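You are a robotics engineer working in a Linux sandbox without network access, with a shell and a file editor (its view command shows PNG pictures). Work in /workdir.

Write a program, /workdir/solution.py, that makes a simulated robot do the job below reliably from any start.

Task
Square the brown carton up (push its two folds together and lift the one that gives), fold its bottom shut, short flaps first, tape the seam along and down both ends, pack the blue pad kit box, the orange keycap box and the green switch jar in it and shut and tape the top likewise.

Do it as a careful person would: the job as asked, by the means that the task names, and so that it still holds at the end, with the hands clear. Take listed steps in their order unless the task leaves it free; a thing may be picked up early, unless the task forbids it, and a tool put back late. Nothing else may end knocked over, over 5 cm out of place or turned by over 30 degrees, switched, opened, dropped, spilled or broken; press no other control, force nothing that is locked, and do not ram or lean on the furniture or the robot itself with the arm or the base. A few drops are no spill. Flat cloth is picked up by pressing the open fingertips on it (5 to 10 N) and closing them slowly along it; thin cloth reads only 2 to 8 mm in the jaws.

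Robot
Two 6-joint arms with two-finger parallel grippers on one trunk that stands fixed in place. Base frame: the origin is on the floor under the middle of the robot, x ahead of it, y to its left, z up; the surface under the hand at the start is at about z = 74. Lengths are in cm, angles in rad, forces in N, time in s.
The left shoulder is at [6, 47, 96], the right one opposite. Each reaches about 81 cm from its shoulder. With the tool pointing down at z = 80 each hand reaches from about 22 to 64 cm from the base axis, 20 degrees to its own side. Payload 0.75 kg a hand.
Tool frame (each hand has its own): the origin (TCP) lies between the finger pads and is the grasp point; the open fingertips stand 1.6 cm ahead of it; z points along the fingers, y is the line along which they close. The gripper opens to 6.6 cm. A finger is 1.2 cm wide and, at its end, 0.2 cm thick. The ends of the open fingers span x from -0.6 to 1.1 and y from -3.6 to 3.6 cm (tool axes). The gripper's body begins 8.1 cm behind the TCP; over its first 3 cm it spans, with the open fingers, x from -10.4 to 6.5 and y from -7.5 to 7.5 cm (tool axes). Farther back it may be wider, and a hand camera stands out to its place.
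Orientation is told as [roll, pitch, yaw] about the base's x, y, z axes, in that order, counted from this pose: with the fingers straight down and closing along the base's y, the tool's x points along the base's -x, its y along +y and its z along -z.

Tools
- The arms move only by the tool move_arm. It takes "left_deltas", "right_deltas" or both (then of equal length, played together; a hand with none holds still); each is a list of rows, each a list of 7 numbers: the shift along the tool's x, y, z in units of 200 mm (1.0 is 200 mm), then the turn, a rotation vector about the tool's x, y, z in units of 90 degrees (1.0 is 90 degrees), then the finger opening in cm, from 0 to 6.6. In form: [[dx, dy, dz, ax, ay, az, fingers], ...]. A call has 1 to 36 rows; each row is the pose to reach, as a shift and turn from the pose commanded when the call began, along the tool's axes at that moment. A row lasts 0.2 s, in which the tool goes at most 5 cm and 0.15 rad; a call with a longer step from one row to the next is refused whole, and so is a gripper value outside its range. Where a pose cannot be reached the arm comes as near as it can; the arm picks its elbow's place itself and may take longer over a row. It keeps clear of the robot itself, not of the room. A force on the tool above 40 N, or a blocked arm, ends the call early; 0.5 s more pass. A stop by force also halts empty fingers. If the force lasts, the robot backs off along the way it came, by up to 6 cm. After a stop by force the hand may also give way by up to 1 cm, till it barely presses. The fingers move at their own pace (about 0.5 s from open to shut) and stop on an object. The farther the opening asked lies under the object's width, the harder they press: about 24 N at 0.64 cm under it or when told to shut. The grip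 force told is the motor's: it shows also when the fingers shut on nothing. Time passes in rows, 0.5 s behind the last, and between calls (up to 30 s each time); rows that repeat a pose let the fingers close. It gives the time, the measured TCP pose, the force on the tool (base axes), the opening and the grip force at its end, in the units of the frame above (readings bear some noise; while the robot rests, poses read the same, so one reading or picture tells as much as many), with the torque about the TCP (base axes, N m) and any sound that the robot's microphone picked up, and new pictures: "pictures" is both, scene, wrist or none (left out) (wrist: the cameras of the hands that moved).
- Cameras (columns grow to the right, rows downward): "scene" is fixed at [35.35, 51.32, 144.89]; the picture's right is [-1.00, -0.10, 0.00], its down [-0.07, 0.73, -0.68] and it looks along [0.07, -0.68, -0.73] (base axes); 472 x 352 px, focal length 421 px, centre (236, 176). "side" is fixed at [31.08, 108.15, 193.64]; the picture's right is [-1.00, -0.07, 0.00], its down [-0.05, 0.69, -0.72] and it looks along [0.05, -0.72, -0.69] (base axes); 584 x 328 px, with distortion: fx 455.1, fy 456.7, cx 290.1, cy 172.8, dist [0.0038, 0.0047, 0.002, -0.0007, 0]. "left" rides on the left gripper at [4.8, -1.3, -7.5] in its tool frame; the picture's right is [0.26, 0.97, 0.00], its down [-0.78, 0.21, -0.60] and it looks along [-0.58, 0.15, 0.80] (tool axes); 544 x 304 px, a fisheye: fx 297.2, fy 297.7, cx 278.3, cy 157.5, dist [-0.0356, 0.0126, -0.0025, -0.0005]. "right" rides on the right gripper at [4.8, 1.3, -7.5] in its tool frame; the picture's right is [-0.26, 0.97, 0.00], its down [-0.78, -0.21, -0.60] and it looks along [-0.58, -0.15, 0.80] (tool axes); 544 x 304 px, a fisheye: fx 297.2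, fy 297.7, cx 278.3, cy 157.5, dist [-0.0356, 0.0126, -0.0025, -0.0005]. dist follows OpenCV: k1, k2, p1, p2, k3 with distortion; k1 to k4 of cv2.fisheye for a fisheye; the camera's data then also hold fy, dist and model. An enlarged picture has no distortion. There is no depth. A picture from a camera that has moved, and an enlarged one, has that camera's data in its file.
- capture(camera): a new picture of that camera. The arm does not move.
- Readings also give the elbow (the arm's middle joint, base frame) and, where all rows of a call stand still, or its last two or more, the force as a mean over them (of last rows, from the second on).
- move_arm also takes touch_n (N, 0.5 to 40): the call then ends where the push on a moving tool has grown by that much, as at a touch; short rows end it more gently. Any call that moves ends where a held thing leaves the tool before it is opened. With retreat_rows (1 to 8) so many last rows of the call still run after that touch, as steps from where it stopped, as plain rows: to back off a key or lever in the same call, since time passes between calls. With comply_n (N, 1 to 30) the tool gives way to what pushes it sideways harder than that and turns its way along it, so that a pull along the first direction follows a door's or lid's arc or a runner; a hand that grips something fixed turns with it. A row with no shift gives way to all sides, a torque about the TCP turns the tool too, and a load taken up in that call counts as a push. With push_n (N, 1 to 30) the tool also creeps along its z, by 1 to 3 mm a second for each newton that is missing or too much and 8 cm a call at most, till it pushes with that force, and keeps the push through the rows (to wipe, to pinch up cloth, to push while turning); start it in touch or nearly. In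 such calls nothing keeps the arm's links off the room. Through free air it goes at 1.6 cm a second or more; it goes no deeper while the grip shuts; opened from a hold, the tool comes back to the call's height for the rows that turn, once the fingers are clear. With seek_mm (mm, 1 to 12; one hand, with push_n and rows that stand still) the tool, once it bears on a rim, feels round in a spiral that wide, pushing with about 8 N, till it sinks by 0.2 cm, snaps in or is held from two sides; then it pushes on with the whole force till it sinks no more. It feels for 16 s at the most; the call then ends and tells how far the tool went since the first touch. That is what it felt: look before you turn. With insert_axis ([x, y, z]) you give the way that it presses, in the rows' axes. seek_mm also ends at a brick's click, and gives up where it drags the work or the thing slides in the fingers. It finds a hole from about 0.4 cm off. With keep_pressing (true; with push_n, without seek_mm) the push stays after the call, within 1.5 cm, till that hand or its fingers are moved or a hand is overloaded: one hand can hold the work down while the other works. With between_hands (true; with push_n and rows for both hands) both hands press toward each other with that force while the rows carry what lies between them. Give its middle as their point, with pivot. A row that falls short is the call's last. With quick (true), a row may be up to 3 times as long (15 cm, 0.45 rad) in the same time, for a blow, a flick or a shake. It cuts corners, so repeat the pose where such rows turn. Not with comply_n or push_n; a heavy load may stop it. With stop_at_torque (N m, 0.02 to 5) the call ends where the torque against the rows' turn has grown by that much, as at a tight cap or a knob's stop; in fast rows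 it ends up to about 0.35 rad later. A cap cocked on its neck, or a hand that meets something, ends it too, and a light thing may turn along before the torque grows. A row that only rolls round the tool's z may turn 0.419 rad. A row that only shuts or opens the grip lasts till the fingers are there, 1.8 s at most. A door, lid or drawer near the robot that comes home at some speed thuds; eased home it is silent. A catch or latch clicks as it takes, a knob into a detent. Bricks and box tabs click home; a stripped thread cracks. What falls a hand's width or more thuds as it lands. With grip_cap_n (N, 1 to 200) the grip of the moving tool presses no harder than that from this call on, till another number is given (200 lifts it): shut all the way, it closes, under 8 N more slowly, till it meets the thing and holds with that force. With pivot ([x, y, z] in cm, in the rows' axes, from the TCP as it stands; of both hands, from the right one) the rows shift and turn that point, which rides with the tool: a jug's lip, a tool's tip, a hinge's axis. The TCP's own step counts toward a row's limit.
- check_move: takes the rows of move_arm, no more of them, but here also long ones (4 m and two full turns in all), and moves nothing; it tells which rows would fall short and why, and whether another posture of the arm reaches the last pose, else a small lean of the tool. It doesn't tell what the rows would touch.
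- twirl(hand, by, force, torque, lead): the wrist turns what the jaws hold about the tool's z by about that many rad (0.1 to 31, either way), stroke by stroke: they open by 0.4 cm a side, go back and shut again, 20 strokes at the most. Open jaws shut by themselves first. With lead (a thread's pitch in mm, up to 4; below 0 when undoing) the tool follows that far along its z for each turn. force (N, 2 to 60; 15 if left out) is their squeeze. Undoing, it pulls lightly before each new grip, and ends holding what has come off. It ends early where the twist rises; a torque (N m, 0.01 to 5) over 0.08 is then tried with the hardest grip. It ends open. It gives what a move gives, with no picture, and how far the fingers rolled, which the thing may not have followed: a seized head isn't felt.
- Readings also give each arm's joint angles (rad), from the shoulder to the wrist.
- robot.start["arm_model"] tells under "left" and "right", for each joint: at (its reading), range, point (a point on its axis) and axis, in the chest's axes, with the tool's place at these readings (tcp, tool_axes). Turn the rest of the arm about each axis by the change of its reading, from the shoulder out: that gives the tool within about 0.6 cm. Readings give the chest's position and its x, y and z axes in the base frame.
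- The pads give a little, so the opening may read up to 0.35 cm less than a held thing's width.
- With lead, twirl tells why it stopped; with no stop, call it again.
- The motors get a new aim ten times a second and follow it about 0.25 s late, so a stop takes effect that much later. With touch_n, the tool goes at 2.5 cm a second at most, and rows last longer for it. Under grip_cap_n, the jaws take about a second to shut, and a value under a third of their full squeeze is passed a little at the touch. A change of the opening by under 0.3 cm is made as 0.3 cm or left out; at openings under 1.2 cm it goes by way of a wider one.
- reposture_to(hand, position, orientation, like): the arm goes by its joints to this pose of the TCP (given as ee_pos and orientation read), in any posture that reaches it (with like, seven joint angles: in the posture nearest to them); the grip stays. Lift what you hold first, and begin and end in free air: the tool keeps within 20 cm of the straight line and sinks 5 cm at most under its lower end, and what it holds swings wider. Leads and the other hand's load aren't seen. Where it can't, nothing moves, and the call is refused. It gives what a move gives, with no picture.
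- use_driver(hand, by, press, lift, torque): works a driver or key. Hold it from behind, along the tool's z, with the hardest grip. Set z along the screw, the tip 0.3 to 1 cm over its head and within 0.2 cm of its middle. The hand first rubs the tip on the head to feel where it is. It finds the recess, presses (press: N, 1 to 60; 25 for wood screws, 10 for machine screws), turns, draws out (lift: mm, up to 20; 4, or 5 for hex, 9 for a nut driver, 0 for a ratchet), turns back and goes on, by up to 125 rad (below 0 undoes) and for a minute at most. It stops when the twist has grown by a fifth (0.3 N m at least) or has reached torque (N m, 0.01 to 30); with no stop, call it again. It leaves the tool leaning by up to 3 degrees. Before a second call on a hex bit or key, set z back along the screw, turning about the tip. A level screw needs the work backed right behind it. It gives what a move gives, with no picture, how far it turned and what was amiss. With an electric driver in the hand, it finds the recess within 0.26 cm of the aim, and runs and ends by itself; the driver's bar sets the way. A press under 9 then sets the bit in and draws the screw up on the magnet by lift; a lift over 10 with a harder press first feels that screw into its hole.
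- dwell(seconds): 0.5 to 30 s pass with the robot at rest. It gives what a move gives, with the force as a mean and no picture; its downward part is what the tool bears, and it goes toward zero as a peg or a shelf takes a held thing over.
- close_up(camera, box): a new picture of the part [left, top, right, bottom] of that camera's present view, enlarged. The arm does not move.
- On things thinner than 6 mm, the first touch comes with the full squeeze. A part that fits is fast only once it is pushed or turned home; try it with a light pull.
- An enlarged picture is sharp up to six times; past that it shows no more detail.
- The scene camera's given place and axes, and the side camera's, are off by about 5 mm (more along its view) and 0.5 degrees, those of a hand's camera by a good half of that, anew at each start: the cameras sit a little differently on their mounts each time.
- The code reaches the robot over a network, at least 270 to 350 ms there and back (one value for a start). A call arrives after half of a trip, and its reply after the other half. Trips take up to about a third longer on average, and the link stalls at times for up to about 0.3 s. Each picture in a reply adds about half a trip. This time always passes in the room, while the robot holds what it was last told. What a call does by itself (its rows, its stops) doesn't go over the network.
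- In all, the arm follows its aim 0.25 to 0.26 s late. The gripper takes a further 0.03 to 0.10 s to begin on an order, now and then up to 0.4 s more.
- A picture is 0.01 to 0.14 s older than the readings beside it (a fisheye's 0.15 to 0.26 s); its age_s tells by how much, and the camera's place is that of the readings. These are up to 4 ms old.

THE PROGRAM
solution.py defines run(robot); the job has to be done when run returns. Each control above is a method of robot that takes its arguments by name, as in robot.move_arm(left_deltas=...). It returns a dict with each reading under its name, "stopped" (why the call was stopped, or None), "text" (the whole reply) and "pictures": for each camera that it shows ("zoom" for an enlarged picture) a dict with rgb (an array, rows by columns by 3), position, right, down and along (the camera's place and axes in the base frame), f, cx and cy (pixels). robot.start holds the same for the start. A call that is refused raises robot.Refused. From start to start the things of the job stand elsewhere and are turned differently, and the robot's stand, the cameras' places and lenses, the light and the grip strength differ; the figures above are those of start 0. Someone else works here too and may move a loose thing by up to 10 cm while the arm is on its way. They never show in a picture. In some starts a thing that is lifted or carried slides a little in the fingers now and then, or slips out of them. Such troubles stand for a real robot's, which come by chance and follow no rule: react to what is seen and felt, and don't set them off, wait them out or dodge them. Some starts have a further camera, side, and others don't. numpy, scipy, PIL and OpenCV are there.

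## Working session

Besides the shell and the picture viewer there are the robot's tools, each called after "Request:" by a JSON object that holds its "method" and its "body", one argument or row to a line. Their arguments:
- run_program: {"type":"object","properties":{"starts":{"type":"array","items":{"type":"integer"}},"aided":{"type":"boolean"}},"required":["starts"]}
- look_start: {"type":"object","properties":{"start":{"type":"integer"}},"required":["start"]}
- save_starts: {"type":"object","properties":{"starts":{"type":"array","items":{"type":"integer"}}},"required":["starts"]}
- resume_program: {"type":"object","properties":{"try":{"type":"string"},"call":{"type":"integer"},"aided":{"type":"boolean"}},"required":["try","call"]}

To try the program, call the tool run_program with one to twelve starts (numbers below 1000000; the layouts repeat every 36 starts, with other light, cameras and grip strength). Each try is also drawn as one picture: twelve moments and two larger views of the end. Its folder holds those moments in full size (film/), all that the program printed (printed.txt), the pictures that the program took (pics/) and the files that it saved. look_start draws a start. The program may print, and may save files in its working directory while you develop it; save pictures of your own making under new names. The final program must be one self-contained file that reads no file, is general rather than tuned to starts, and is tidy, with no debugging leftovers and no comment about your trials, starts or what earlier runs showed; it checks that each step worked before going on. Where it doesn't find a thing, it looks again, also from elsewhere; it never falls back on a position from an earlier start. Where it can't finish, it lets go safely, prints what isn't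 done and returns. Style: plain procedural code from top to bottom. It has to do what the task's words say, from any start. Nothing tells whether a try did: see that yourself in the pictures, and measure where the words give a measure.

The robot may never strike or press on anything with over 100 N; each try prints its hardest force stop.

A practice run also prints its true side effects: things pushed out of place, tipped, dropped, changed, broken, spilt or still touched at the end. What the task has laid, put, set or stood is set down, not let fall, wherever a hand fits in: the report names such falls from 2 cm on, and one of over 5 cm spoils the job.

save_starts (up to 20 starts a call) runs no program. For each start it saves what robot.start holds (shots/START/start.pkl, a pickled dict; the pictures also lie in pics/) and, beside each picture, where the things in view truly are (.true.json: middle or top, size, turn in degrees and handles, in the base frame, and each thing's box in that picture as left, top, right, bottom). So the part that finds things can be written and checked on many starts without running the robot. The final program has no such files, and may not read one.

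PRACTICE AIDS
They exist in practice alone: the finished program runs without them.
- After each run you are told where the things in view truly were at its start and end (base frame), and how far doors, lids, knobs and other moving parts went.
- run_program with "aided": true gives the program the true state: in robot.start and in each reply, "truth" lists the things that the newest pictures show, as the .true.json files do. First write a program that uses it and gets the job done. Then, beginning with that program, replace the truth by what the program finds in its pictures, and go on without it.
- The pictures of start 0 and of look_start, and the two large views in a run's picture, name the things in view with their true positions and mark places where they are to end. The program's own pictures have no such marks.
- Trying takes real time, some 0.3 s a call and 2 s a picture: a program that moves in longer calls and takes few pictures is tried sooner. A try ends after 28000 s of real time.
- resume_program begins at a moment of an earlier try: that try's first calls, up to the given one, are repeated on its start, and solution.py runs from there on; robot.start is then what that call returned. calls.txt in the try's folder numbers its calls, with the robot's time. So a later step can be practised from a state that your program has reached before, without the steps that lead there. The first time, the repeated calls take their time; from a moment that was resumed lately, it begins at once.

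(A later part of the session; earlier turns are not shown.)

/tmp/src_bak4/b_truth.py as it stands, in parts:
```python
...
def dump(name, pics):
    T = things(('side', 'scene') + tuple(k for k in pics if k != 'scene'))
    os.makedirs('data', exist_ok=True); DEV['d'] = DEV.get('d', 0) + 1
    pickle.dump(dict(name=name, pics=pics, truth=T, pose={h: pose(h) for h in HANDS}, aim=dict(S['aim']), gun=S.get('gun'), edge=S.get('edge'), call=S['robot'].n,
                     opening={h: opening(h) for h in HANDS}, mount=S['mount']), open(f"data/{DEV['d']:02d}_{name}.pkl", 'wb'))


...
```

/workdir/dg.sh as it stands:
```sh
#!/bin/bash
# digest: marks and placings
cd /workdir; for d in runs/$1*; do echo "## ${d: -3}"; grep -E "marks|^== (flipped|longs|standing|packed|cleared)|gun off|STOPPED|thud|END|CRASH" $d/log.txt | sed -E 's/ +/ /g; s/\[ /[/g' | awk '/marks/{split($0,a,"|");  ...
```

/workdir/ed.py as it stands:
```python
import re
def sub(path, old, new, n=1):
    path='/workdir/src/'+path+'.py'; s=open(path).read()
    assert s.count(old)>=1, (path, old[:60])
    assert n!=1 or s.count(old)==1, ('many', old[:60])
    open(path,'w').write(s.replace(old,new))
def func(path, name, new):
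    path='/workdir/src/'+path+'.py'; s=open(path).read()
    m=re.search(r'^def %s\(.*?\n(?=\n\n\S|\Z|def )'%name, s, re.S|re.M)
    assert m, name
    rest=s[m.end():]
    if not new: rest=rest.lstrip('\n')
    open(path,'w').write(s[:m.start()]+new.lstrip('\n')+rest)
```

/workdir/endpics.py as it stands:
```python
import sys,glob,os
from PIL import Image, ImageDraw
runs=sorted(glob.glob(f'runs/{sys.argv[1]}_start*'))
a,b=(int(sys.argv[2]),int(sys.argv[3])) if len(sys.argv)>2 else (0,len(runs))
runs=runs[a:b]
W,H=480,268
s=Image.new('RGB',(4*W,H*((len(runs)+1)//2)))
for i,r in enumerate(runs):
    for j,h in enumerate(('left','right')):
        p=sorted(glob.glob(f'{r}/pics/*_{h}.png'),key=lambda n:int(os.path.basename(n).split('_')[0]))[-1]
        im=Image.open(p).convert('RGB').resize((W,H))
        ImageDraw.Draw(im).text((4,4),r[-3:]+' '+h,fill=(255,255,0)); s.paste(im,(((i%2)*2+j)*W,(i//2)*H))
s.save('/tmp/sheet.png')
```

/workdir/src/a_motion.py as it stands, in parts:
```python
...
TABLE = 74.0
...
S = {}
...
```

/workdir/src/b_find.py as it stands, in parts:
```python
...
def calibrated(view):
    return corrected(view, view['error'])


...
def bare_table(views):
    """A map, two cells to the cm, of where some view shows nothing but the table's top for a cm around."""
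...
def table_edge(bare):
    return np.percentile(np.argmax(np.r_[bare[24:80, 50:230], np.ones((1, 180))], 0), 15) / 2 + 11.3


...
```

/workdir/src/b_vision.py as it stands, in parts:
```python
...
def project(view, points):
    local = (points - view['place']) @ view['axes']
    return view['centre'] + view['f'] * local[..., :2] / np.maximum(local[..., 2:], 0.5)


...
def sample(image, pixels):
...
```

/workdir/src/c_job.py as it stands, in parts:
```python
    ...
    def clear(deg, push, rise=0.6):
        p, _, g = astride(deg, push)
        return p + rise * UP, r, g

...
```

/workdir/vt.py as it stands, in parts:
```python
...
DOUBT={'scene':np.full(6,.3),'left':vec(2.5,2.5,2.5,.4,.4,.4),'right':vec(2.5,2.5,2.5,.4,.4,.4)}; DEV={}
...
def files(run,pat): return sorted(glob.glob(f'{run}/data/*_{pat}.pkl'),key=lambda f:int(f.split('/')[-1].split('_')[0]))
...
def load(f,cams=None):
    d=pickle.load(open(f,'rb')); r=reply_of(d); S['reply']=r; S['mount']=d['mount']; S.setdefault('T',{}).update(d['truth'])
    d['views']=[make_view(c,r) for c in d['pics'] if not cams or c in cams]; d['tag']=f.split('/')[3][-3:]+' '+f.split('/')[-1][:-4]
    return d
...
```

View /tmp/sheet.png

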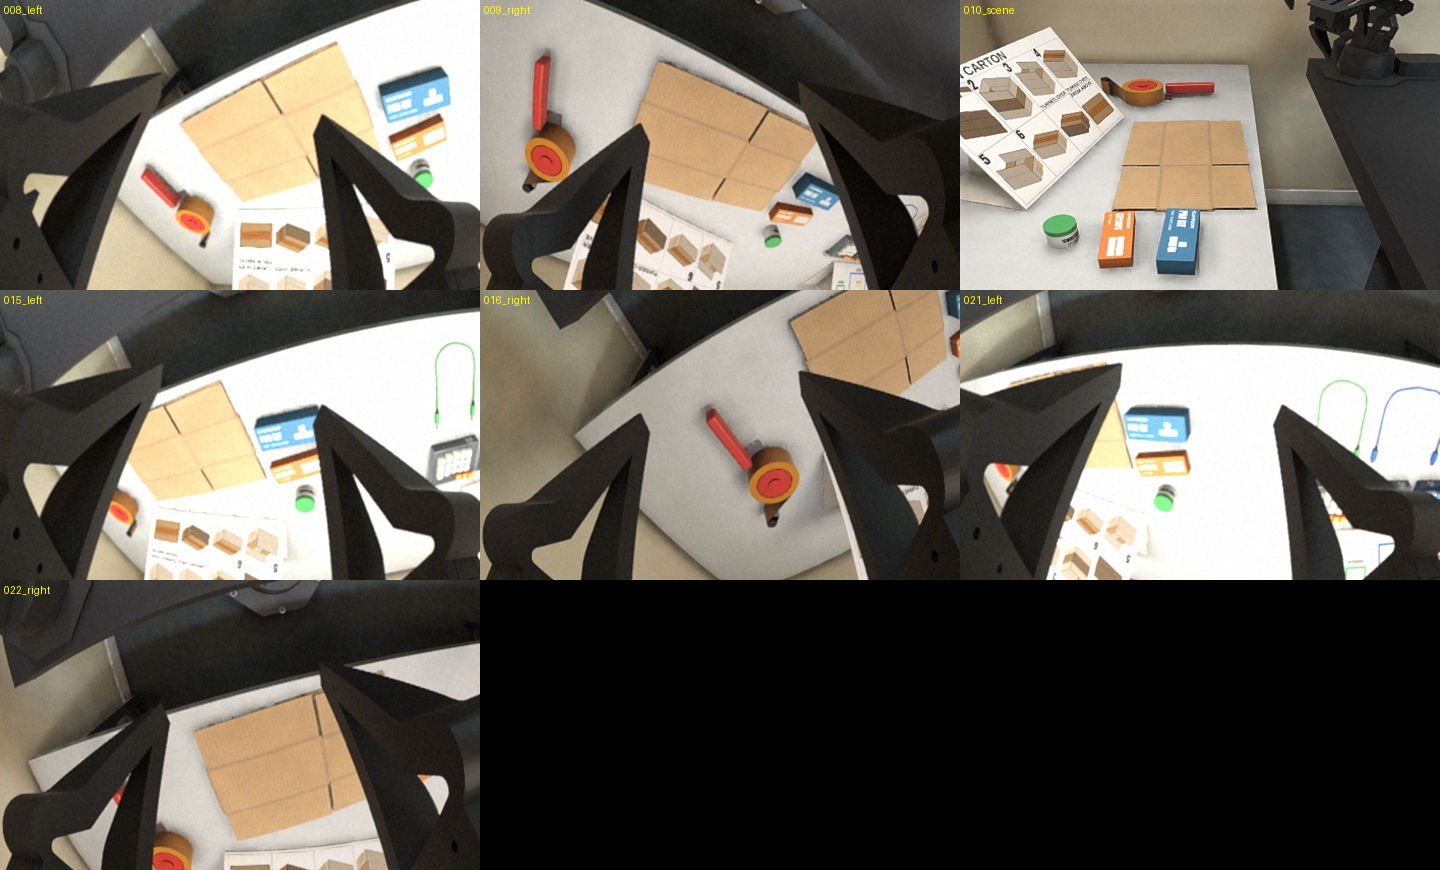

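```bash
cd /workdir && cat t82.py; ls runs/111_start235/data | head -20; cat src/b_truth.py | sed -n 1,60p
```

```text
import vt
from vt import *
# synthetic overexposure: finds under a gain against finds without
G=float(sys.argv[1]); pats=sys.argv[2:]
_reply=vt.reply_of; GAIN={}
def reply_of(d):
    r=_reply(d); r['pictures']={c:dict(p,rgb=np.clip(np.clip(p['rgb']*GAIN.get(c,1.),0,254)+np.random.normal(0,1.5,p['rgb'].shape)*(c in GAIN),0,255).astype(np.uint8)) for c,p in r['pictures'].items()}; return r
vt.reply_of=reply_of
def card_g(d,cam):
    v=[v for v in d['views'] if v['name']==cam][0]; return np.median(v['rgb'][(v['brown']>.9)&(v['light']>-.45)][:,1])
def whites(run):
    S.clear(); S.update(white={},T={},error={k:np.zeros(6) for k in DOUBT},doubt=dict(DOUBT))
    return [load(f) for f in files(run,'find_tube')[:1]+files(run,'survey')]
def get(f):
    w=S['white']; d=pickle.load(open(f,'rb')); S.update({k:(dict(v) if isinstance(v,dict) else v) for k,v in d['S'].items() if v is not None}); S['white']=w; S['gun']=d['gun']; return load(f)
def finds(run):
    out={}; ds=whites(run); w={c:np.round(S['white'][c],2).tolist() for c in HANDS if c in S['white']}
    x,sh,_=see_tube(ds[0]['views'],vec(41,-9,74),np.arange(-40,41,8)-90,22); out['tube']=np.r_[x[:2],sh]
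    d=get(files(run,'survey')[0])
    for name in ITEMS:
        s=spot_item(d['views'][0],name); out[name[:4]]=s and s[0][:2]
    s=spot_gun(d['views'][1]); out['gun']=s and np.r_[s[0][:2],s[2]]
    out['edge']=vec(table_edge(bare_table(ds[0]['views'][:2]+ds[1]['views']+ds[2]['views'])))
    for f in files(run,'take_item')[-6:]:
        d=get(f); a=d['args']; s=see_item(d['views'][0],a['name'],[a['p']],[heading(a['along'])],[a['size']],3); out[os.path.basename(f)[:2]+a['name'][:4]]=s and s[0][:2]
    for f in files(run,'grip_gun')[:2]:
        d=get(f); a=d['args']; s=see_gun(d['views'][0],[np.r_[a['c'][:2],heading(a['nose'])]],3,a['side'],True); out[os.path.basename(f)[:2]+'grip']=s and s[1][:2]
    return out,w
if __name__=='__main__':
  for run in sum((runs(p) for p in pats),[]):
    GAIN.clear(); ref,w0=finds(run); d=whites(run)[0]; GAIN.update({c:G/card_g(d,c) for c in HANDS}); new,w=finds(run)
    print(run[-3:],w0['left'],w.get('left'),' '.join(f"{k}:{'-' if ref[k] is None else 'LOST' if new[k] is None else round(float(np.abs(new[k]-ref[k]).max()),1)}" for k in ref),flush=True)
01_find_tube.pkl
02_survey.pkl
03_survey.pkl
04_take_item.pkl
05_take_item.pkl
06_find_item.pkl
07_take_item.pkl
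08_take_item.pkl
09_find_item.pkl
10_find_tube.pkl
11_find_tube.pkl
12_find_tube.pkl
13_find_tube.pkl
14_find_standing.pkl
15_find_standing.pkl
16_find_standing.pkl
17_find_gun.pkl
18_grip_gun.pkl
19_grip_gun.pkl
20_sight_side.pkl


# ---------------------------------------------------------------- truth logging (dev)
EDGES = [23,28,18,18,28,18,28,18,18,23,23,19,23,23,28,23,23,23,28,33,19,18,23,18,18,28,18,23,23,18,28,18,18,18,23,23]
def soft(f):
    def g(*a, **k):
        try: return f(*a, **k)
        except Exception as e:
            if S.get('aided'): log('  truth?', f.__name__, repr(e)[:60])
    return g


def things(cams=('side', 'scene')):
    T = {}
    for cam in cams if S.get('aided') else ():
        if cam == 'side' and not S.get('side', 1): continue
        T.update({t['name']: t for t in S['robot'].capture(camera=cam).get('truth') or []})
    S.setdefault('T', {}).update(T)
    return T


def box_truth(T):
    g = lambda n: T.get('brown carton ' + n)
    us = [s * vec(*g(n)['axis']) for n, s in (('front bottom flap', -1), ('front top flap', 1), ('back bottom flap', 1), ('back top flap', -1)) if g(n)]
    ws = [-vec(*g(n)['axis']) for n in ('left wall', 'back wall', 'right wall') if g(n)]
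    u = unit(np.sum(us, 0) + 1e-12); w = unit(ws[0]); n = np.cross(u, w); th = shear(T)
    side = 15 * cos(th) * u + 15 * sin(th) * n
    if 'brown carton' in T: c = vec(*T['brown carton']['centre']) + 0.175 * n + side / 2
    elif g('back wall'): c = vec(*g('back wall')['centre']) - 0.175 * n - side / 2
    elif g('left wall'): c = vec(*g('left wall')['centre']) + 11.175 * u
    else: c = vec(*g('right wall')['centre']) - 11.175 * u
    return c, u, n, w


def shear(T):
    for k, f in (('left wall', 0), ('right wall', 0), ('back wall', 180)):
        if 'brown carton ' + k in T: return abs(f - T['brown carton ' + k]['now'])


def flap_truth(T, f):
    c, u, n, w = box_truth(T); end = 'bottom' if w[2] < 0 else 'top'; s = np.sign(u @ f); t = np.sign(n @ np.cross(UP, f))
    names = ['left', 'right'][::int(s)] + ['back', 'front'][::int(t)]
    return np.array([(T.get(k) or S['T'].get(k) or {'now': 0})['now'] for k in (f'brown carton {x} {end} flap' for x in names)], float)


@soft
def flap_note(step, place):
    """Where the outer fingertips are on the real carton: inward of the hinge, along the hinge, above it."""
    if not S.get('aided'): return log('  ', [round(v[0]) for v in step.values()], *[pose(h)[0] - S['aim'][h][0] for h in step], [opening(h) for h in step])
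    c0, f0, top, long = place
    T = things(); c, u, n, w = box_truth(T); f = way(heading(f0) + wrap(heading(u) - heading(f0), 180)); l = np.cross(UP, f)
    end = 'bottom' if w[2] < 0 else 'top'
    s = f"   {[round(v[0]) for v in step.values()]} dc=({(c - c0) @ f0:.1f},{(c - c0) @ np.cross(UP, f0):.1f}) daz={heading(f) - heading(f0):.0f} sh={shear(T):.0f}" + (f' tip={np.degrees(np.arccos(abs(w[2]))):.0f}' if abs(w[2]) < .999 else '')
    for h in step:
        inward = -SIDE[h] * l if long else SIDE[h] * f
        k = min((k for k in T if k.endswith(end + ' flap') and (k.split()[2] in ('front', 'back')) == long), key=lambda k: (vec(*T[k]['centre']) - c) @ inward, default=None)
        p, r = pose(h); e = p - S['aim'][h][0]
        q = p + r @ vec(0.4, -np.sign(r[:, 1] @ inward) * opening(h) / 2, 1.6) - (at(c, top - BOARD * (1 if long else 2)) - (WIDTH if long else LENGTH) / 2 * inward)
        x, z = q @ inward, q[2]
        s += f" | {h[0]} {T[k]['now'] if k else 999:.0f} tip r={np.hypot(x, z):.1f} a={np.degrees(np.arctan2(x, z)):.0f} s={q @ np.cross(UP, inward):.1f} e=({e @ inward:.1f},{e @ np.cross(UP, inward):.1f},{e[2]:.1f}) o={opening(h):.1f}"
```

```bash
cd /workdir && export OMP_NUM_THREADS=1 OPENBLAS_NUM_THREADS=1 && cat > t84.py <<'EOF'
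import vt
from vt import *
def survey_views(run):
    S.clear(); S.update(white={},T={},error={k:np.zeros(6) for k in DOUBT},doubt=dict(DOUBT))
    fs=files(run,'find_tube')[:1]+files(run,'survey')
    d0=load(fs[0]); out=d0['views'][:2]
    for f in fs[1:]:
        w=S['white']; d=pickle.load(open(f,'rb')); S.update({k:(dict(v) if isinstance(v,dict) else v) for k,v in d['S'].items() if v is not None}); S['white']=w
        out+=load(f)['views']
    return out,d0['views'][2]
if __name__=='__main__':
    rows=[]
    for run in sum((runs(p) for p in sys.argv[1:]),[]):
        V,sc=survey_views(run); ims=[]
        for v in V+[sc]:
            cells=np.stack(np.meshgrid(np.arange(200)/2,np.arange(300)/2-75,TABLE,indexing='ij'),-1)[:,:,0]
            im=sample(v['rgb'],project(calibrated(v),cells))*sample(v['seen'],project(calibrated(v),cells))[...,None]
            b=bare_table([v])>0; im[b]=im[b]*.5+(0,110,0); ims.append(im[::-1,::-1][40:].astype(np.uint8))
        print(run,table_edge(bare_table(V)),S['white'])
        ims.append(np.zeros_like(ims[0])); rows+=[np.hstack(ims[:4]),np.hstack(ims[4:])]
    cv2.imwrite('/tmp/sheet.png',cv2.resize(np.vstack(rows),None,fx=1.3,fy=1.3)[...,::-1])
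EOF
python3 t84.py 111_start235 107_start235 111_start247
```

```text
/workdir/runs/111_start235 18.8 {'left': (np.int64(25258), np.float32(0.022426128), np.float32(0.07034826), np.float32(5.5490427)), 'right': (np.int64(74018), np.float32(0.033895493), np.float32(0.047034264), np.float32(5.296376)), 'scene': (np.int64(79511), np.float32(0.02651596), np.float32(0.04531765), np.float32(5.23081))}Traceback (most recent call last):
  File "/workdir/t84.py", line 14, in <module>
    V,sc=survey_views(run); ims=[]
         ~~~~~~~~~~~~^^^^^
  File "/workdir/t84.py", line 6, in survey_views
    d0=load(fs[0]); out=d0['views'][:2]
            ~~^^^
IndexError: list index out of range
```

View /tmp/sheet.png

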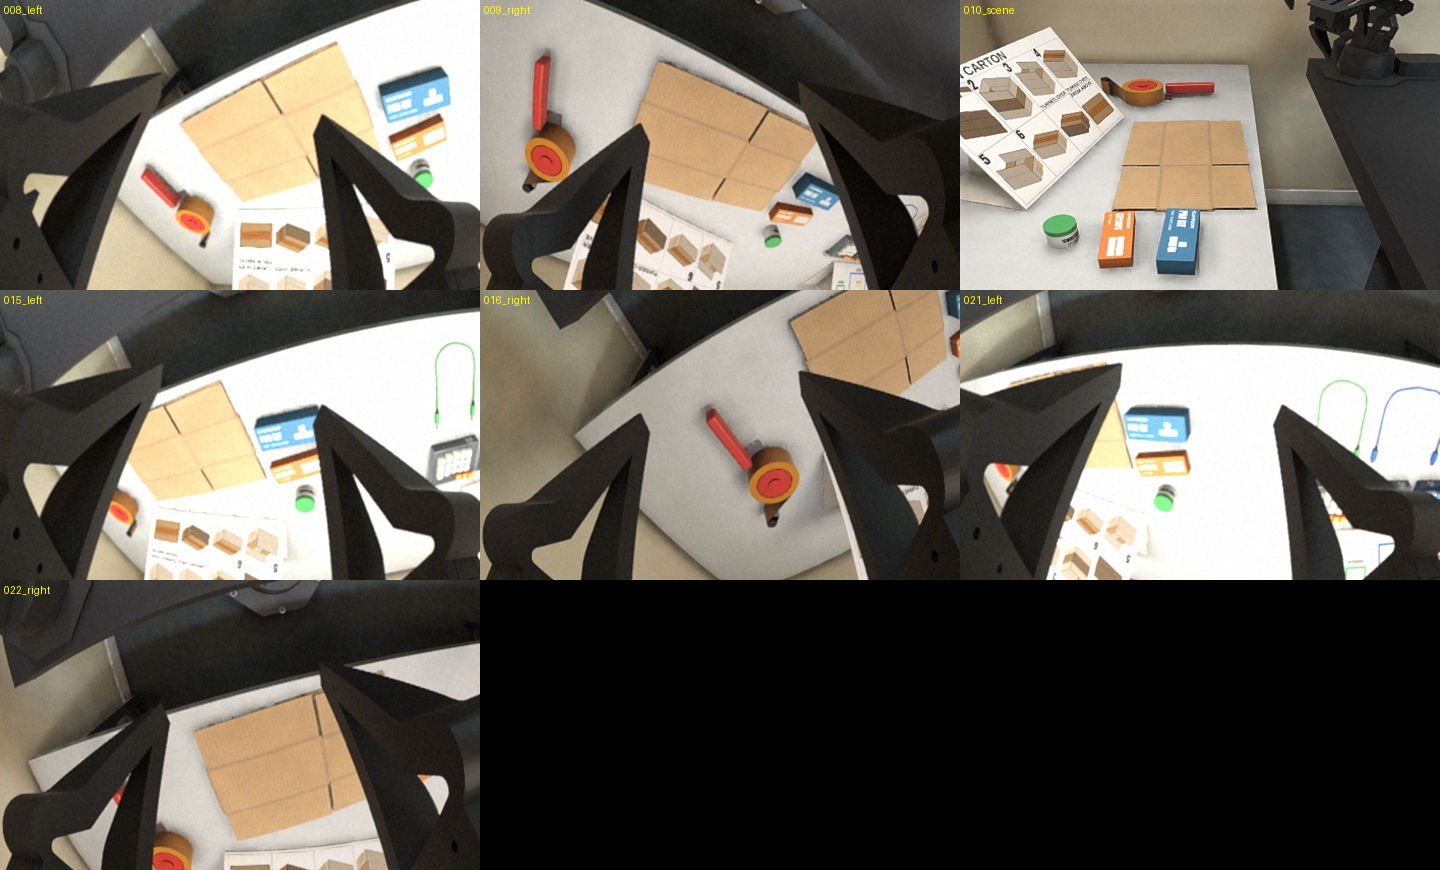

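```bash
cd /workdir && export OMP_NUM_THREADS=1 OPENBLAS_NUM_THREADS=1 && python3 t84.py 111_start235 111_start247 | cut -c1-60; ls -d runs/*/data | wc -l; ls runs/*/data/*survey.pkl | cut -d/ -f2 | sort -u | cut -d_ -f1 | uniq -c
```

```text
/workdir/runs/111_start235 18.8 {'left': (np.int64(25258), n
/workdir/runs/111_start247 18.3 {'left': (np.int64(32170), n
170
      6 066
      6 069
     12 074
     12 082
     12 083
      5 084
      7 085
     12 086
     10 090
      1 097
      1 098
     12 099
     12 106
     12 111
```

View /tmp/sheet.png

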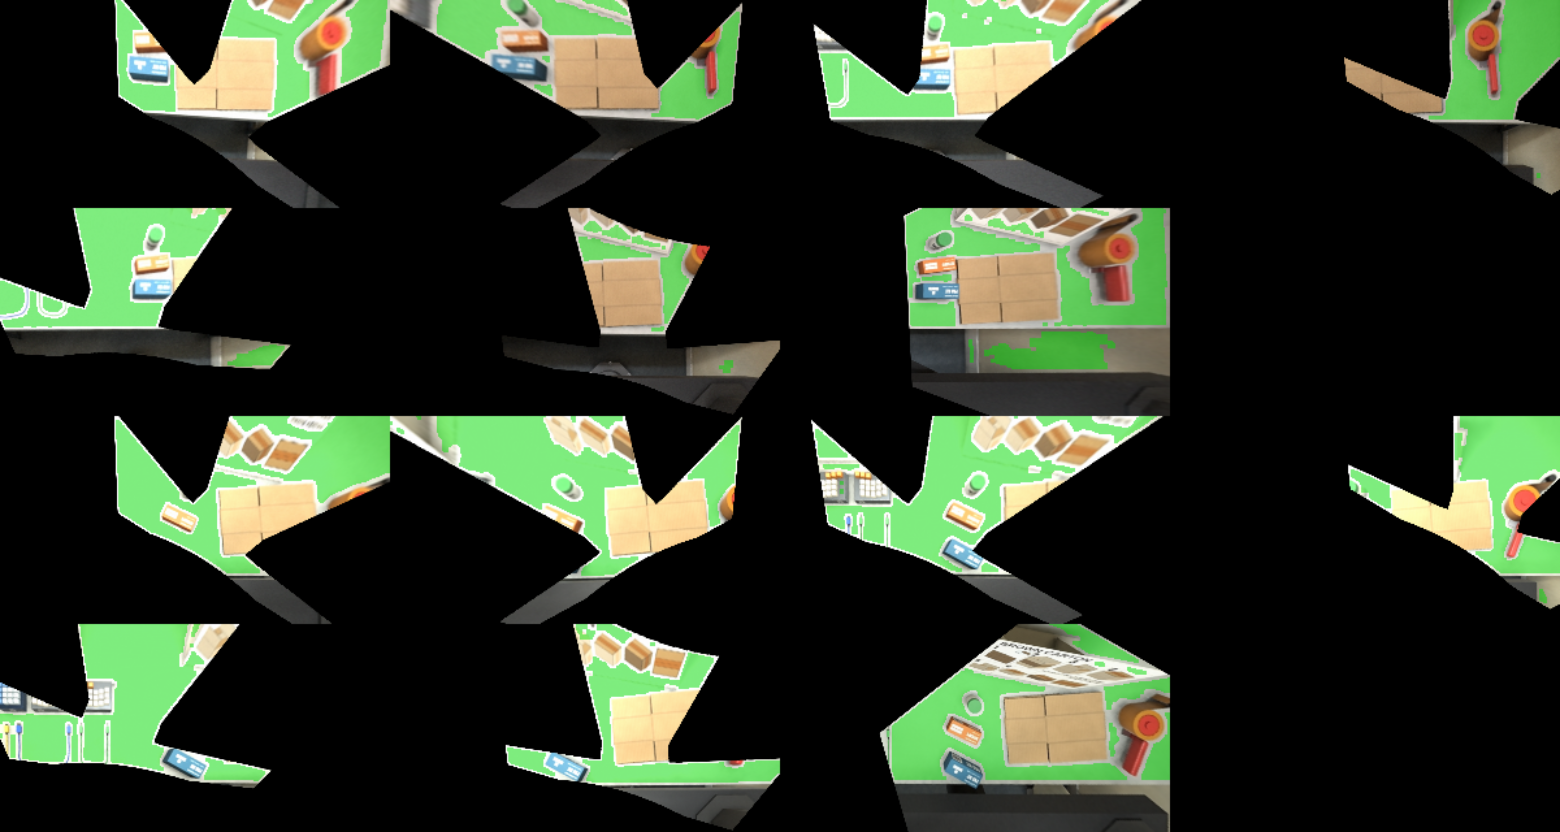

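```bash
cd /workdir && export OMP_NUM_THREADS=1 OPENBLAS_NUM_THREADS=1 && cat > t85.py <<'EOF'
from t84 import *
import re
EDGES=eval(re.search(r'EDGES = (.*)',open('src/b_truth.py').read()).group(1))
out={}
for run in sum((runs(p) for p in ('074_*','08[23456]_*','09*','106_*','111_*')),[]):
    if len(files(run,'survey'))<2 or not files(run,'find_tube'): continue
    try: V,sc=survey_views(run)
    except Exception as e: print(run,repr(e)[:60]); continue
    out[run]=dict(edge=EDGES[int(run.split('start')[-1])%36],bare=[bare_table([v]) for v in V+[sc]],place=[v['place'] for v in V+[sc]])
pickle.dump(out,open('/tmp/bare.pkl','wb')); print(len(out))
EOF
time python3 t85.py
cat > t86.py <<'EOF'
import pickle,numpy as np,cv2
D=pickle.load(open('/tmp/bare.pkl','rb'))
def edge(bare,pc=15): return np.percentile(np.argmax(np.r_[bare[24:80,50:230],np.ones((1,180))],0),pc)/2+11.3
def conn(b,x=40):
    n,lab=cv2.connectedComponents(b); return (np.isin(lab,lab[2*x:][b[2*x:]>0])).astype(np.uint8)
def step(B):
    t=np.max(B,0)[:,50:230].sum(1).astype(float)
    return (24+np.argmax([t[k:k+6].sum()-2*t[k-6:k].sum() for k in range(24,76)]))/2-0.7
M={'old':lambda B:edge(np.max(B[:6],0)),'view':lambda B:edge(np.max([conn(b) for b in B[:6]],0)),'union':lambda B:edge(conn(np.max(B[:6],0))),
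   'view25':lambda B:edge(np.max([conn(b) for b in B[:6]],0),25),'old30':lambda B:edge(np.max(B[:6],0),30),'step':lambda B:step(B[:6]),'viewsc':lambda B:edge(np.max([conn(b) for b in B],0),25)}
for k,m in M.items():
    e=np.array([m(d['bare'])-d['edge'] for d in D.values()]); print(k,e.mean().round(2),e.std().round(2),np.sort(e)[:5].round(1),np.sort(e)[-5:].round(1))
EOF
python3 t86.py
```

```text
108
old 0.08 2.04 [-14.2  -3.7  -3.2  -2.8  -2.2] [3.3 3.3 3.8 3.8 3.8]
view 1.93 2.34 [-1.2 -1.2 -1.2 -0.7 -0.7] [7.3 7.3 7.3 7.3 7.3]
union 0.22 1.5 [-3.7 -3.2 -2.8 -2.2 -1.8] [3.3 3.3 3.8 3.8 3.8]
view25 2.54 2.84 [-0.7 -0.7 -0.2 -0.2 -0.2] [ 9.3  9.8  9.8 10.3 10.3]
old30 0.77 1.78 [-2.2 -1.7 -1.7 -1.7 -1.7] [6.3 6.8 6.8 6.8 7.1]
step 0.54 1.35 [-2.2 -1.7 -1.7 -1.7 -1.7] [3.3 3.3 3.8 3.8 3.8]
viewsc 1.36 1.64 [-0.7 -0.7 -0.7 -0.7 -0.7] [ 4.8  5.3  6.3  6.3 10.3]
real	1m6.258s
user	0m59.153s
sys	0m1.864s
```

```bash
cd /workdir && export OMP_NUM_THREADS=1 OPENBLAS_NUM_THREADS=1 && cat >> t86.py <<'EOF'
def step2(B,w=6,k2=2):
    t=conn(np.max(B,0))[:,50:230].sum(1).astype(float)
    return (24+np.argmax([t[k:k+w].sum()-k2*t[k-w:k].sum() for k in range(24,76)]))/2-1
rows=[]
for r,d in D.items():
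    rows.append((int(r.split('start')[-1])%36,r[-12:],d['edge'],M['old'](d['bare']),M['union'](d['bare']),M['step'](d['bare']),step2(d['bare'][:6])))
import itertools
for k,g in itertools.groupby(sorted(rows),key=lambda r:r[0]):
    g=list(g); print(k,g[0][2],' | '.join(' '.join('%.1f'%(v-r[2]) for v in (r[4],r[6])) for r in g))
EOF
python3 t86.py | tail -36
```

```text
0 23 1.2 1.0 | 0.3 0.5 | 0.3 0.5
1 28 1.3 1.0 | 0.8 0.5 | 1.3 1.0
2 18 0.3 0.0 | -0.2 0.0 | 0.3 0.0
3 18 0.8 0.5 | 0.8 1.0 | 0.8 0.5
4 28 0.8 0.5 | 0.3 0.0
5 18 -1.8 -2.0 | -1.2 -1.5 | -1.7 -2.0
6 28 -0.2 0.5 | -0.3 0.5 | -0.7 0.5
7 18 -3.7 -0.5 | -2.8 0.5 | -3.2 0.0
8 18 -0.2 0.0 | 0.3 0.0 | 0.3 0.0
9 23 0.8 0.5 | 0.8 0.5 | 0.8 0.5
10 23 0.8 0.5 | 1.3 1.0 | 0.8 1.0
11 19 -1.7 -2.0 | -1.7 -2.0 | -1.7 -2.0 | -1.7 -2.0 | -2.2 -2.5
12 23 -1.7 -1.5
13 23 -0.7 -0.5 | -0.7 -0.5
14 28 0.8 0.5 | 0.8 0.5
15 23 -0.2 -0.5 | -0.2 -0.5
16 23 -0.2 -0.5 | -0.2 0.0
17 23 1.8 1.5 | 1.8 1.5
18 28 -0.2 0.5
19 33 -0.2 -0.5 | 0.3 0.0 | 0.3 0.0
20 19 -1.8 -1.0
21 18 3.8 3.5 | 3.8 3.5 | 3.3 3.0 | 3.8 3.5 | 3.3 3.0
22 23 1.3 1.0 | 1.8 1.5 | 1.3 1.5
23 18 -1.2 -1.5 | -1.2 -1.5
24 18 1.3 1.0 | 1.8 1.5 | 1.3 1.0
25 28 -1.7 -1.5 | -1.2 -1.5 | -1.2 -1.0 | -1.7 -2.0
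26 18 0.8 0.5 | 0.8 0.5 | 0.8 0.5 | 0.8 1.0 | 1.2 1.0
27 23 -0.7 -0.5 | -0.7 -0.5 | -0.7 -0.5
28 23 -1.7 -2.0 | -1.7 -2.0 | -1.7 -2.0 | -1.7 -1.5 | -1.7 -1.5
29 18 1.3 1.0 | 1.3 1.0 | 0.8 0.5 | 1.3 1.0 | 1.8 1.5
30 28 -0.2 -0.5 | -0.2 -0.5 | -0.2 -0.5 | 0.3 0.0
31 18 -0.2 0.0 | 0.3 0.0 | 0.3 0.0
32 18 2.3 2.5 | 2.3 2.5 | 2.3 2.5 | 2.3 2.5 | 2.8 2.5 | 2.3 2.5
33 18 -1.2 -0.5 | -1.2 -0.5 | -1.2 -0.5
34 23 0.8 1.0 | 1.3 1.0
35 23 0.8 1.0 | 1.3 1.0
```

```bash
cd /workdir && export OMP_NUM_THREADS=1 OPENBLAS_NUM_THREADS=1 && cp -r src /tmp/src_bak16 && cat > /tmp/e.py <<'EOF'
from ed import *
func('b_find','table_edge','''def table_edge(bare):
    """Where the bare top begins. Pale patches that do not reach onto the table, as of a wall seen past its edge, do not count."""
    labels = cv2.connectedComponents(bare)[1]
    widths = (bare * np.isin(labels, labels[80:]))[:, 50:230].sum(1, dtype=float)
    return max(range(24, 76), key=lambda k: widths[k:k + 6].sum() - 2 * widths[k - 6:k].sum()) / 2 - 0.8
''')
EOF
PYTHONPATH=. python3 /tmp/e.py && grep -n -A7 'def table_edge' src/b_find.py && python3 t84.py 111_start235 111_start247 | cut -c1-40; grep -B6 -A4 STOPPED runs/111_start242/log.txt | cut -c1-200; ./dg.sh 111 | cut -c1-260; python3 endpics.py 111
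```

```text
236:def table_edge(bare):
237-    """Where the bare top begins. Pale patches that do not reach onto the table, as of a wall seen past its edge, do not count."""
238-    labels = cv2.connectedComponents(bare)[1]
239-    widths = (bare * np.isin(labels, labels[80:]))[:, 50:230].sum(1, dtype=float)
240-    return max(range(24, 76), key=lambda k: widths[k:k + 6].sum() - 2 * widths[k - 6:k].sum()) / 2 - 0.8
241-
242-
243-def held_gun(roller, r):
/workdir/runs/111_start235 33.2 {'left':
/workdir/runs/111_start247 18.2 {'left':
  press r p=[ 41.6 -23.5  76.7] err=[ 0.2 -0.1  0.6] F=[-7. -5. 13.] o=0.0 g=25.8
  dragged l p=[30.1  5.1 76.4] err=[0.8 0.1 0.3] F=[ 7. -6.  0.] o=0.0 g=26.0
  dragged r p=[ 33.4 -22.6  76.9] err=[1.2 0.1 0.7] F=[7. 2. 4.] o=0.0 g=25.7
  #12 tube [ 37.5  -2.2 -89.9   3.1] share 0.95
== tube call 124 t=201
lift [-0.17, -0.19] 1.3 0
  STOPPED 146 stopped in row 2 (right hand): the force on the tool passed its limit at 40 N (the readings are from after the
hover [np.float64(0.06), np.float64(0.08)] span 40.91
given 1.24
  35 l p=[35.4  9.2 75.3] err=[0.5 0.5 0.3] F=[1. 4. 4.] o=0.0 g=25.6
  35 r p=[ 35.8 -27.5  83.5] err=[ 0.8 -1.7 -0.1] F=[  0. -11.  -0.] o=1.16 g=0.1
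## 232
cleared t=160; standing t=379; longs t=499; g[1 0.3] 6; M 24 26 27 27 | 31@19 | 0 0 0 0
g[1.3 0.4] 4; M 25 27 27 28 | 41@19 | 92 86 81 82
flipped t=1126; packed t=1223; packed t=1279; packed t=1340; longs t=1477; g[2 0.8] 6; M 25 25 26 26 | 14@24 | 0 0 0 2
g[0.5 0.7] 4; M 25 26 27 25 | 41@19 | 41 40 22 19
END []; 
## 235
cleared t=117; standing t=339; longs t=423; g[-0.2 -0.4] 3; M 0 19 21 21 | 11@1 | 0 0 0 0
g[-0.5 -0.4] 3; M 23 24 23 25 | 32@24 | 0 0 0 0
END ['the carton does not stand as it should, and the steps after that are not done']; 
## 238
cleared t=154; standing t=659; longs t=780; THUD516 STOP516(left) g[1 15.4] 126;  gun off home [-1.4 -0.3] -3; M 26 26 28 26 | 16@24 | 0 0 0 0
g[-1.1 0 ] 1; M 23 24 24 25 | 66@14 | 85 82 83 83
flipped t=1460; packed t=1625; packed t=1689; packed t=1749; longs t=1893; STOP1161(left) g[-4.4 -4.5] -2;  gun off home [-1.4 -0.5] -2; M 27 27 28 29 | 0@23 | 0 0 0 7
g[-2 -0.2] -1; M 25 28 28 27 | 6@3 | 51 46 38 30
g[-1.5 -0.6] -3; M 26 26 28 27 | 63@15 | 55 46 42 34
END []; 
## 240
cleared t=153; standing t=665; longs t=808; g[-0.5 -1.2] -10; M 23 22 24 25 | 3@24 | 0 0 0 0
g[-0.9 -1.3] -9; M 23 24 23 22 | 66@13 | 54 52 47 43
flipped t=1391; packed t=1488; packed t=1553; packed t=1611; longs t=1786; g[-1 -1.5] -9; M 23 24 24 25 | 14@24 | 0 0 0 6
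g[-1 -1.4] -10; M 23 26 26 25 | 52@19 | 17 17 20 20
END []; 
## 241
cleared t=167; standing t=396; longs t=480; g[-0.3 -0.2] -1; M 20 22 22 21 | 36@24 | 0 0 0 0
g[-0.5 0 ] -2; M 20 21 22 22 | 42@17 | 93 89 85 80
flipped t=1079; packed t=1174; packed t=1262; packed t=1320; longs t=1420; g[-0.9 0.2] -1; M 21 21 22 22 | 40@17 | 0 0 0 5
g[-0.7 -0.3] 1; M 19 21 22 21 | 43@17 | 28 27 13 15
END []; 
## 242
cleared t=114; STOP146(force) standing t=373; longs t=487; g[-0.7 -1.1] -9; M 25 28 26 26 | 5@24 | 0 0 0 0
g[-1.5 -0.7] -9; M 25 25 25 25 | 68@16 | 68 65 63 58
flipped t=1086; packed t=1182; packed t=1243; packed t=1301; longs t=1408; g[-1.4 -0.9] -9; M 27 26 27 26 | 15@24 | 0 0 0 12
g[-1.2 -0.9] -9; M 24 24 25 25 | 58@18 | 16 20 21 23
END []; 
## 243
cleared t=167; standing t=395; longs t=482; g[0.6 1 ] 8; M 18 18 18 20 | 17@24 | 0 0 0 0
g[0.3 1.2] 8; M 21 22 22 21 | 16@16 | 82 78 83 74
flipped t=1210; packed t=1305; packed t=1363; packed t=1425; longs t=1533; g[0.3 1.3] 8; M 23 22 23 23 | 17@24 | 0 0 0 15
g[0.5 1.3] 8; M 19 20 20 19 | 37@19 | 60 58 51 31
END []; 
## 244
cleared t=71; standing t=297; longs t=380; g[-1.6 0.9] 14; M 23 25 25 25 | 6@24 | 0 0 0 0
g[-1.2 1.4] 13; M 24 24 26 26 | 62@16 | 88 91 85 83
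flipped t=1025; packed t=1120; packed t=1181; packed t=1244; longs t=1348; g[-0.8 1.4] 13; M 26 25 26 27 | 0@16 | 0 0 0 27
g[-0.9 1.4] 13; M 25 25 25 23 | 65@15 | 58 48 41 31
END []; 
## 245
cleared t=111; standing t=534; longs t=650; g[0.4 0.2] 4; M 27 27 26 26 | 6@24 | 0 0 0 0
g[-0.1 0.1] 3; M 26 25 25 25 | 57@18 | 76 75 73 69
flipped t=1265; packed t=1356; packed t=1416; packed t=1472; longs t=1574; g[0.3 0.6] 3; M 26 27 29 28 | 14@24 | 0 1 0 12
g[0 0.3] 4; M 25 27 26 25 | 64@16 | 20 25 25 28
END []; 
## 246
cleared t=152; standing t=379; longs t=467; g[0.7 -1.6] -3; M 23 25 24 23 | 13@24 | 0 0 0 0
g[-0.2 -1.2] -3; M 23 23 25 24 | 56@18 | 74 68 71 87
flipped t=1048; packed t=1147; packed t=1207; packed t=1266; longs t=1374; g[0.4 -1.3] -2; M 25 25 28 27 | 19@24 | 0 0 0 13
g[0 -1.1] -3; M 23 25 26 24 | 59@17 | 34 15 20 7
END []; 
## 247
STOP58(left) cleared t=192; standing t=446; longs t=527; g[0.5 0.5] 2; M 22 23 22 20 | 12@24 | 0 0 0 0
g[0.1 0.2] 3; M 24 23 23 23 | 71@18 | 66 65 63 59
flipped t=1111; packed t=1199; packed t=1259; packed t=1316; longs t=1414; g[0.2 0.3] 3; M 10 10 10 11 | 21@24 | 3 2 0 13
g[0.2 0.3] 2; M 24 24 25 25 | 61@19 | 24 25 27 32
END []; 
## 248
cleared t=141; standing t=459; longs t=608; g[0.8 -0.5] -1; M 27 28 27 27 | 5@24 | 0 0 0 0
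g[-0.2 -0 ] -1; M 26 27 26 24 | 68@18 | 74 61 67 63
flipped t=1265; packed t=1356; packed t=1414; packed t=1473; longs t=1611; g[0.6 -0.5] -2; M 27 26 26 27 | 14@24 | 0 0 0 16
g[0.8 -0.2] -2; M 26 27 28 28 | 67@16 | 22 25 30 30
END []; 
```

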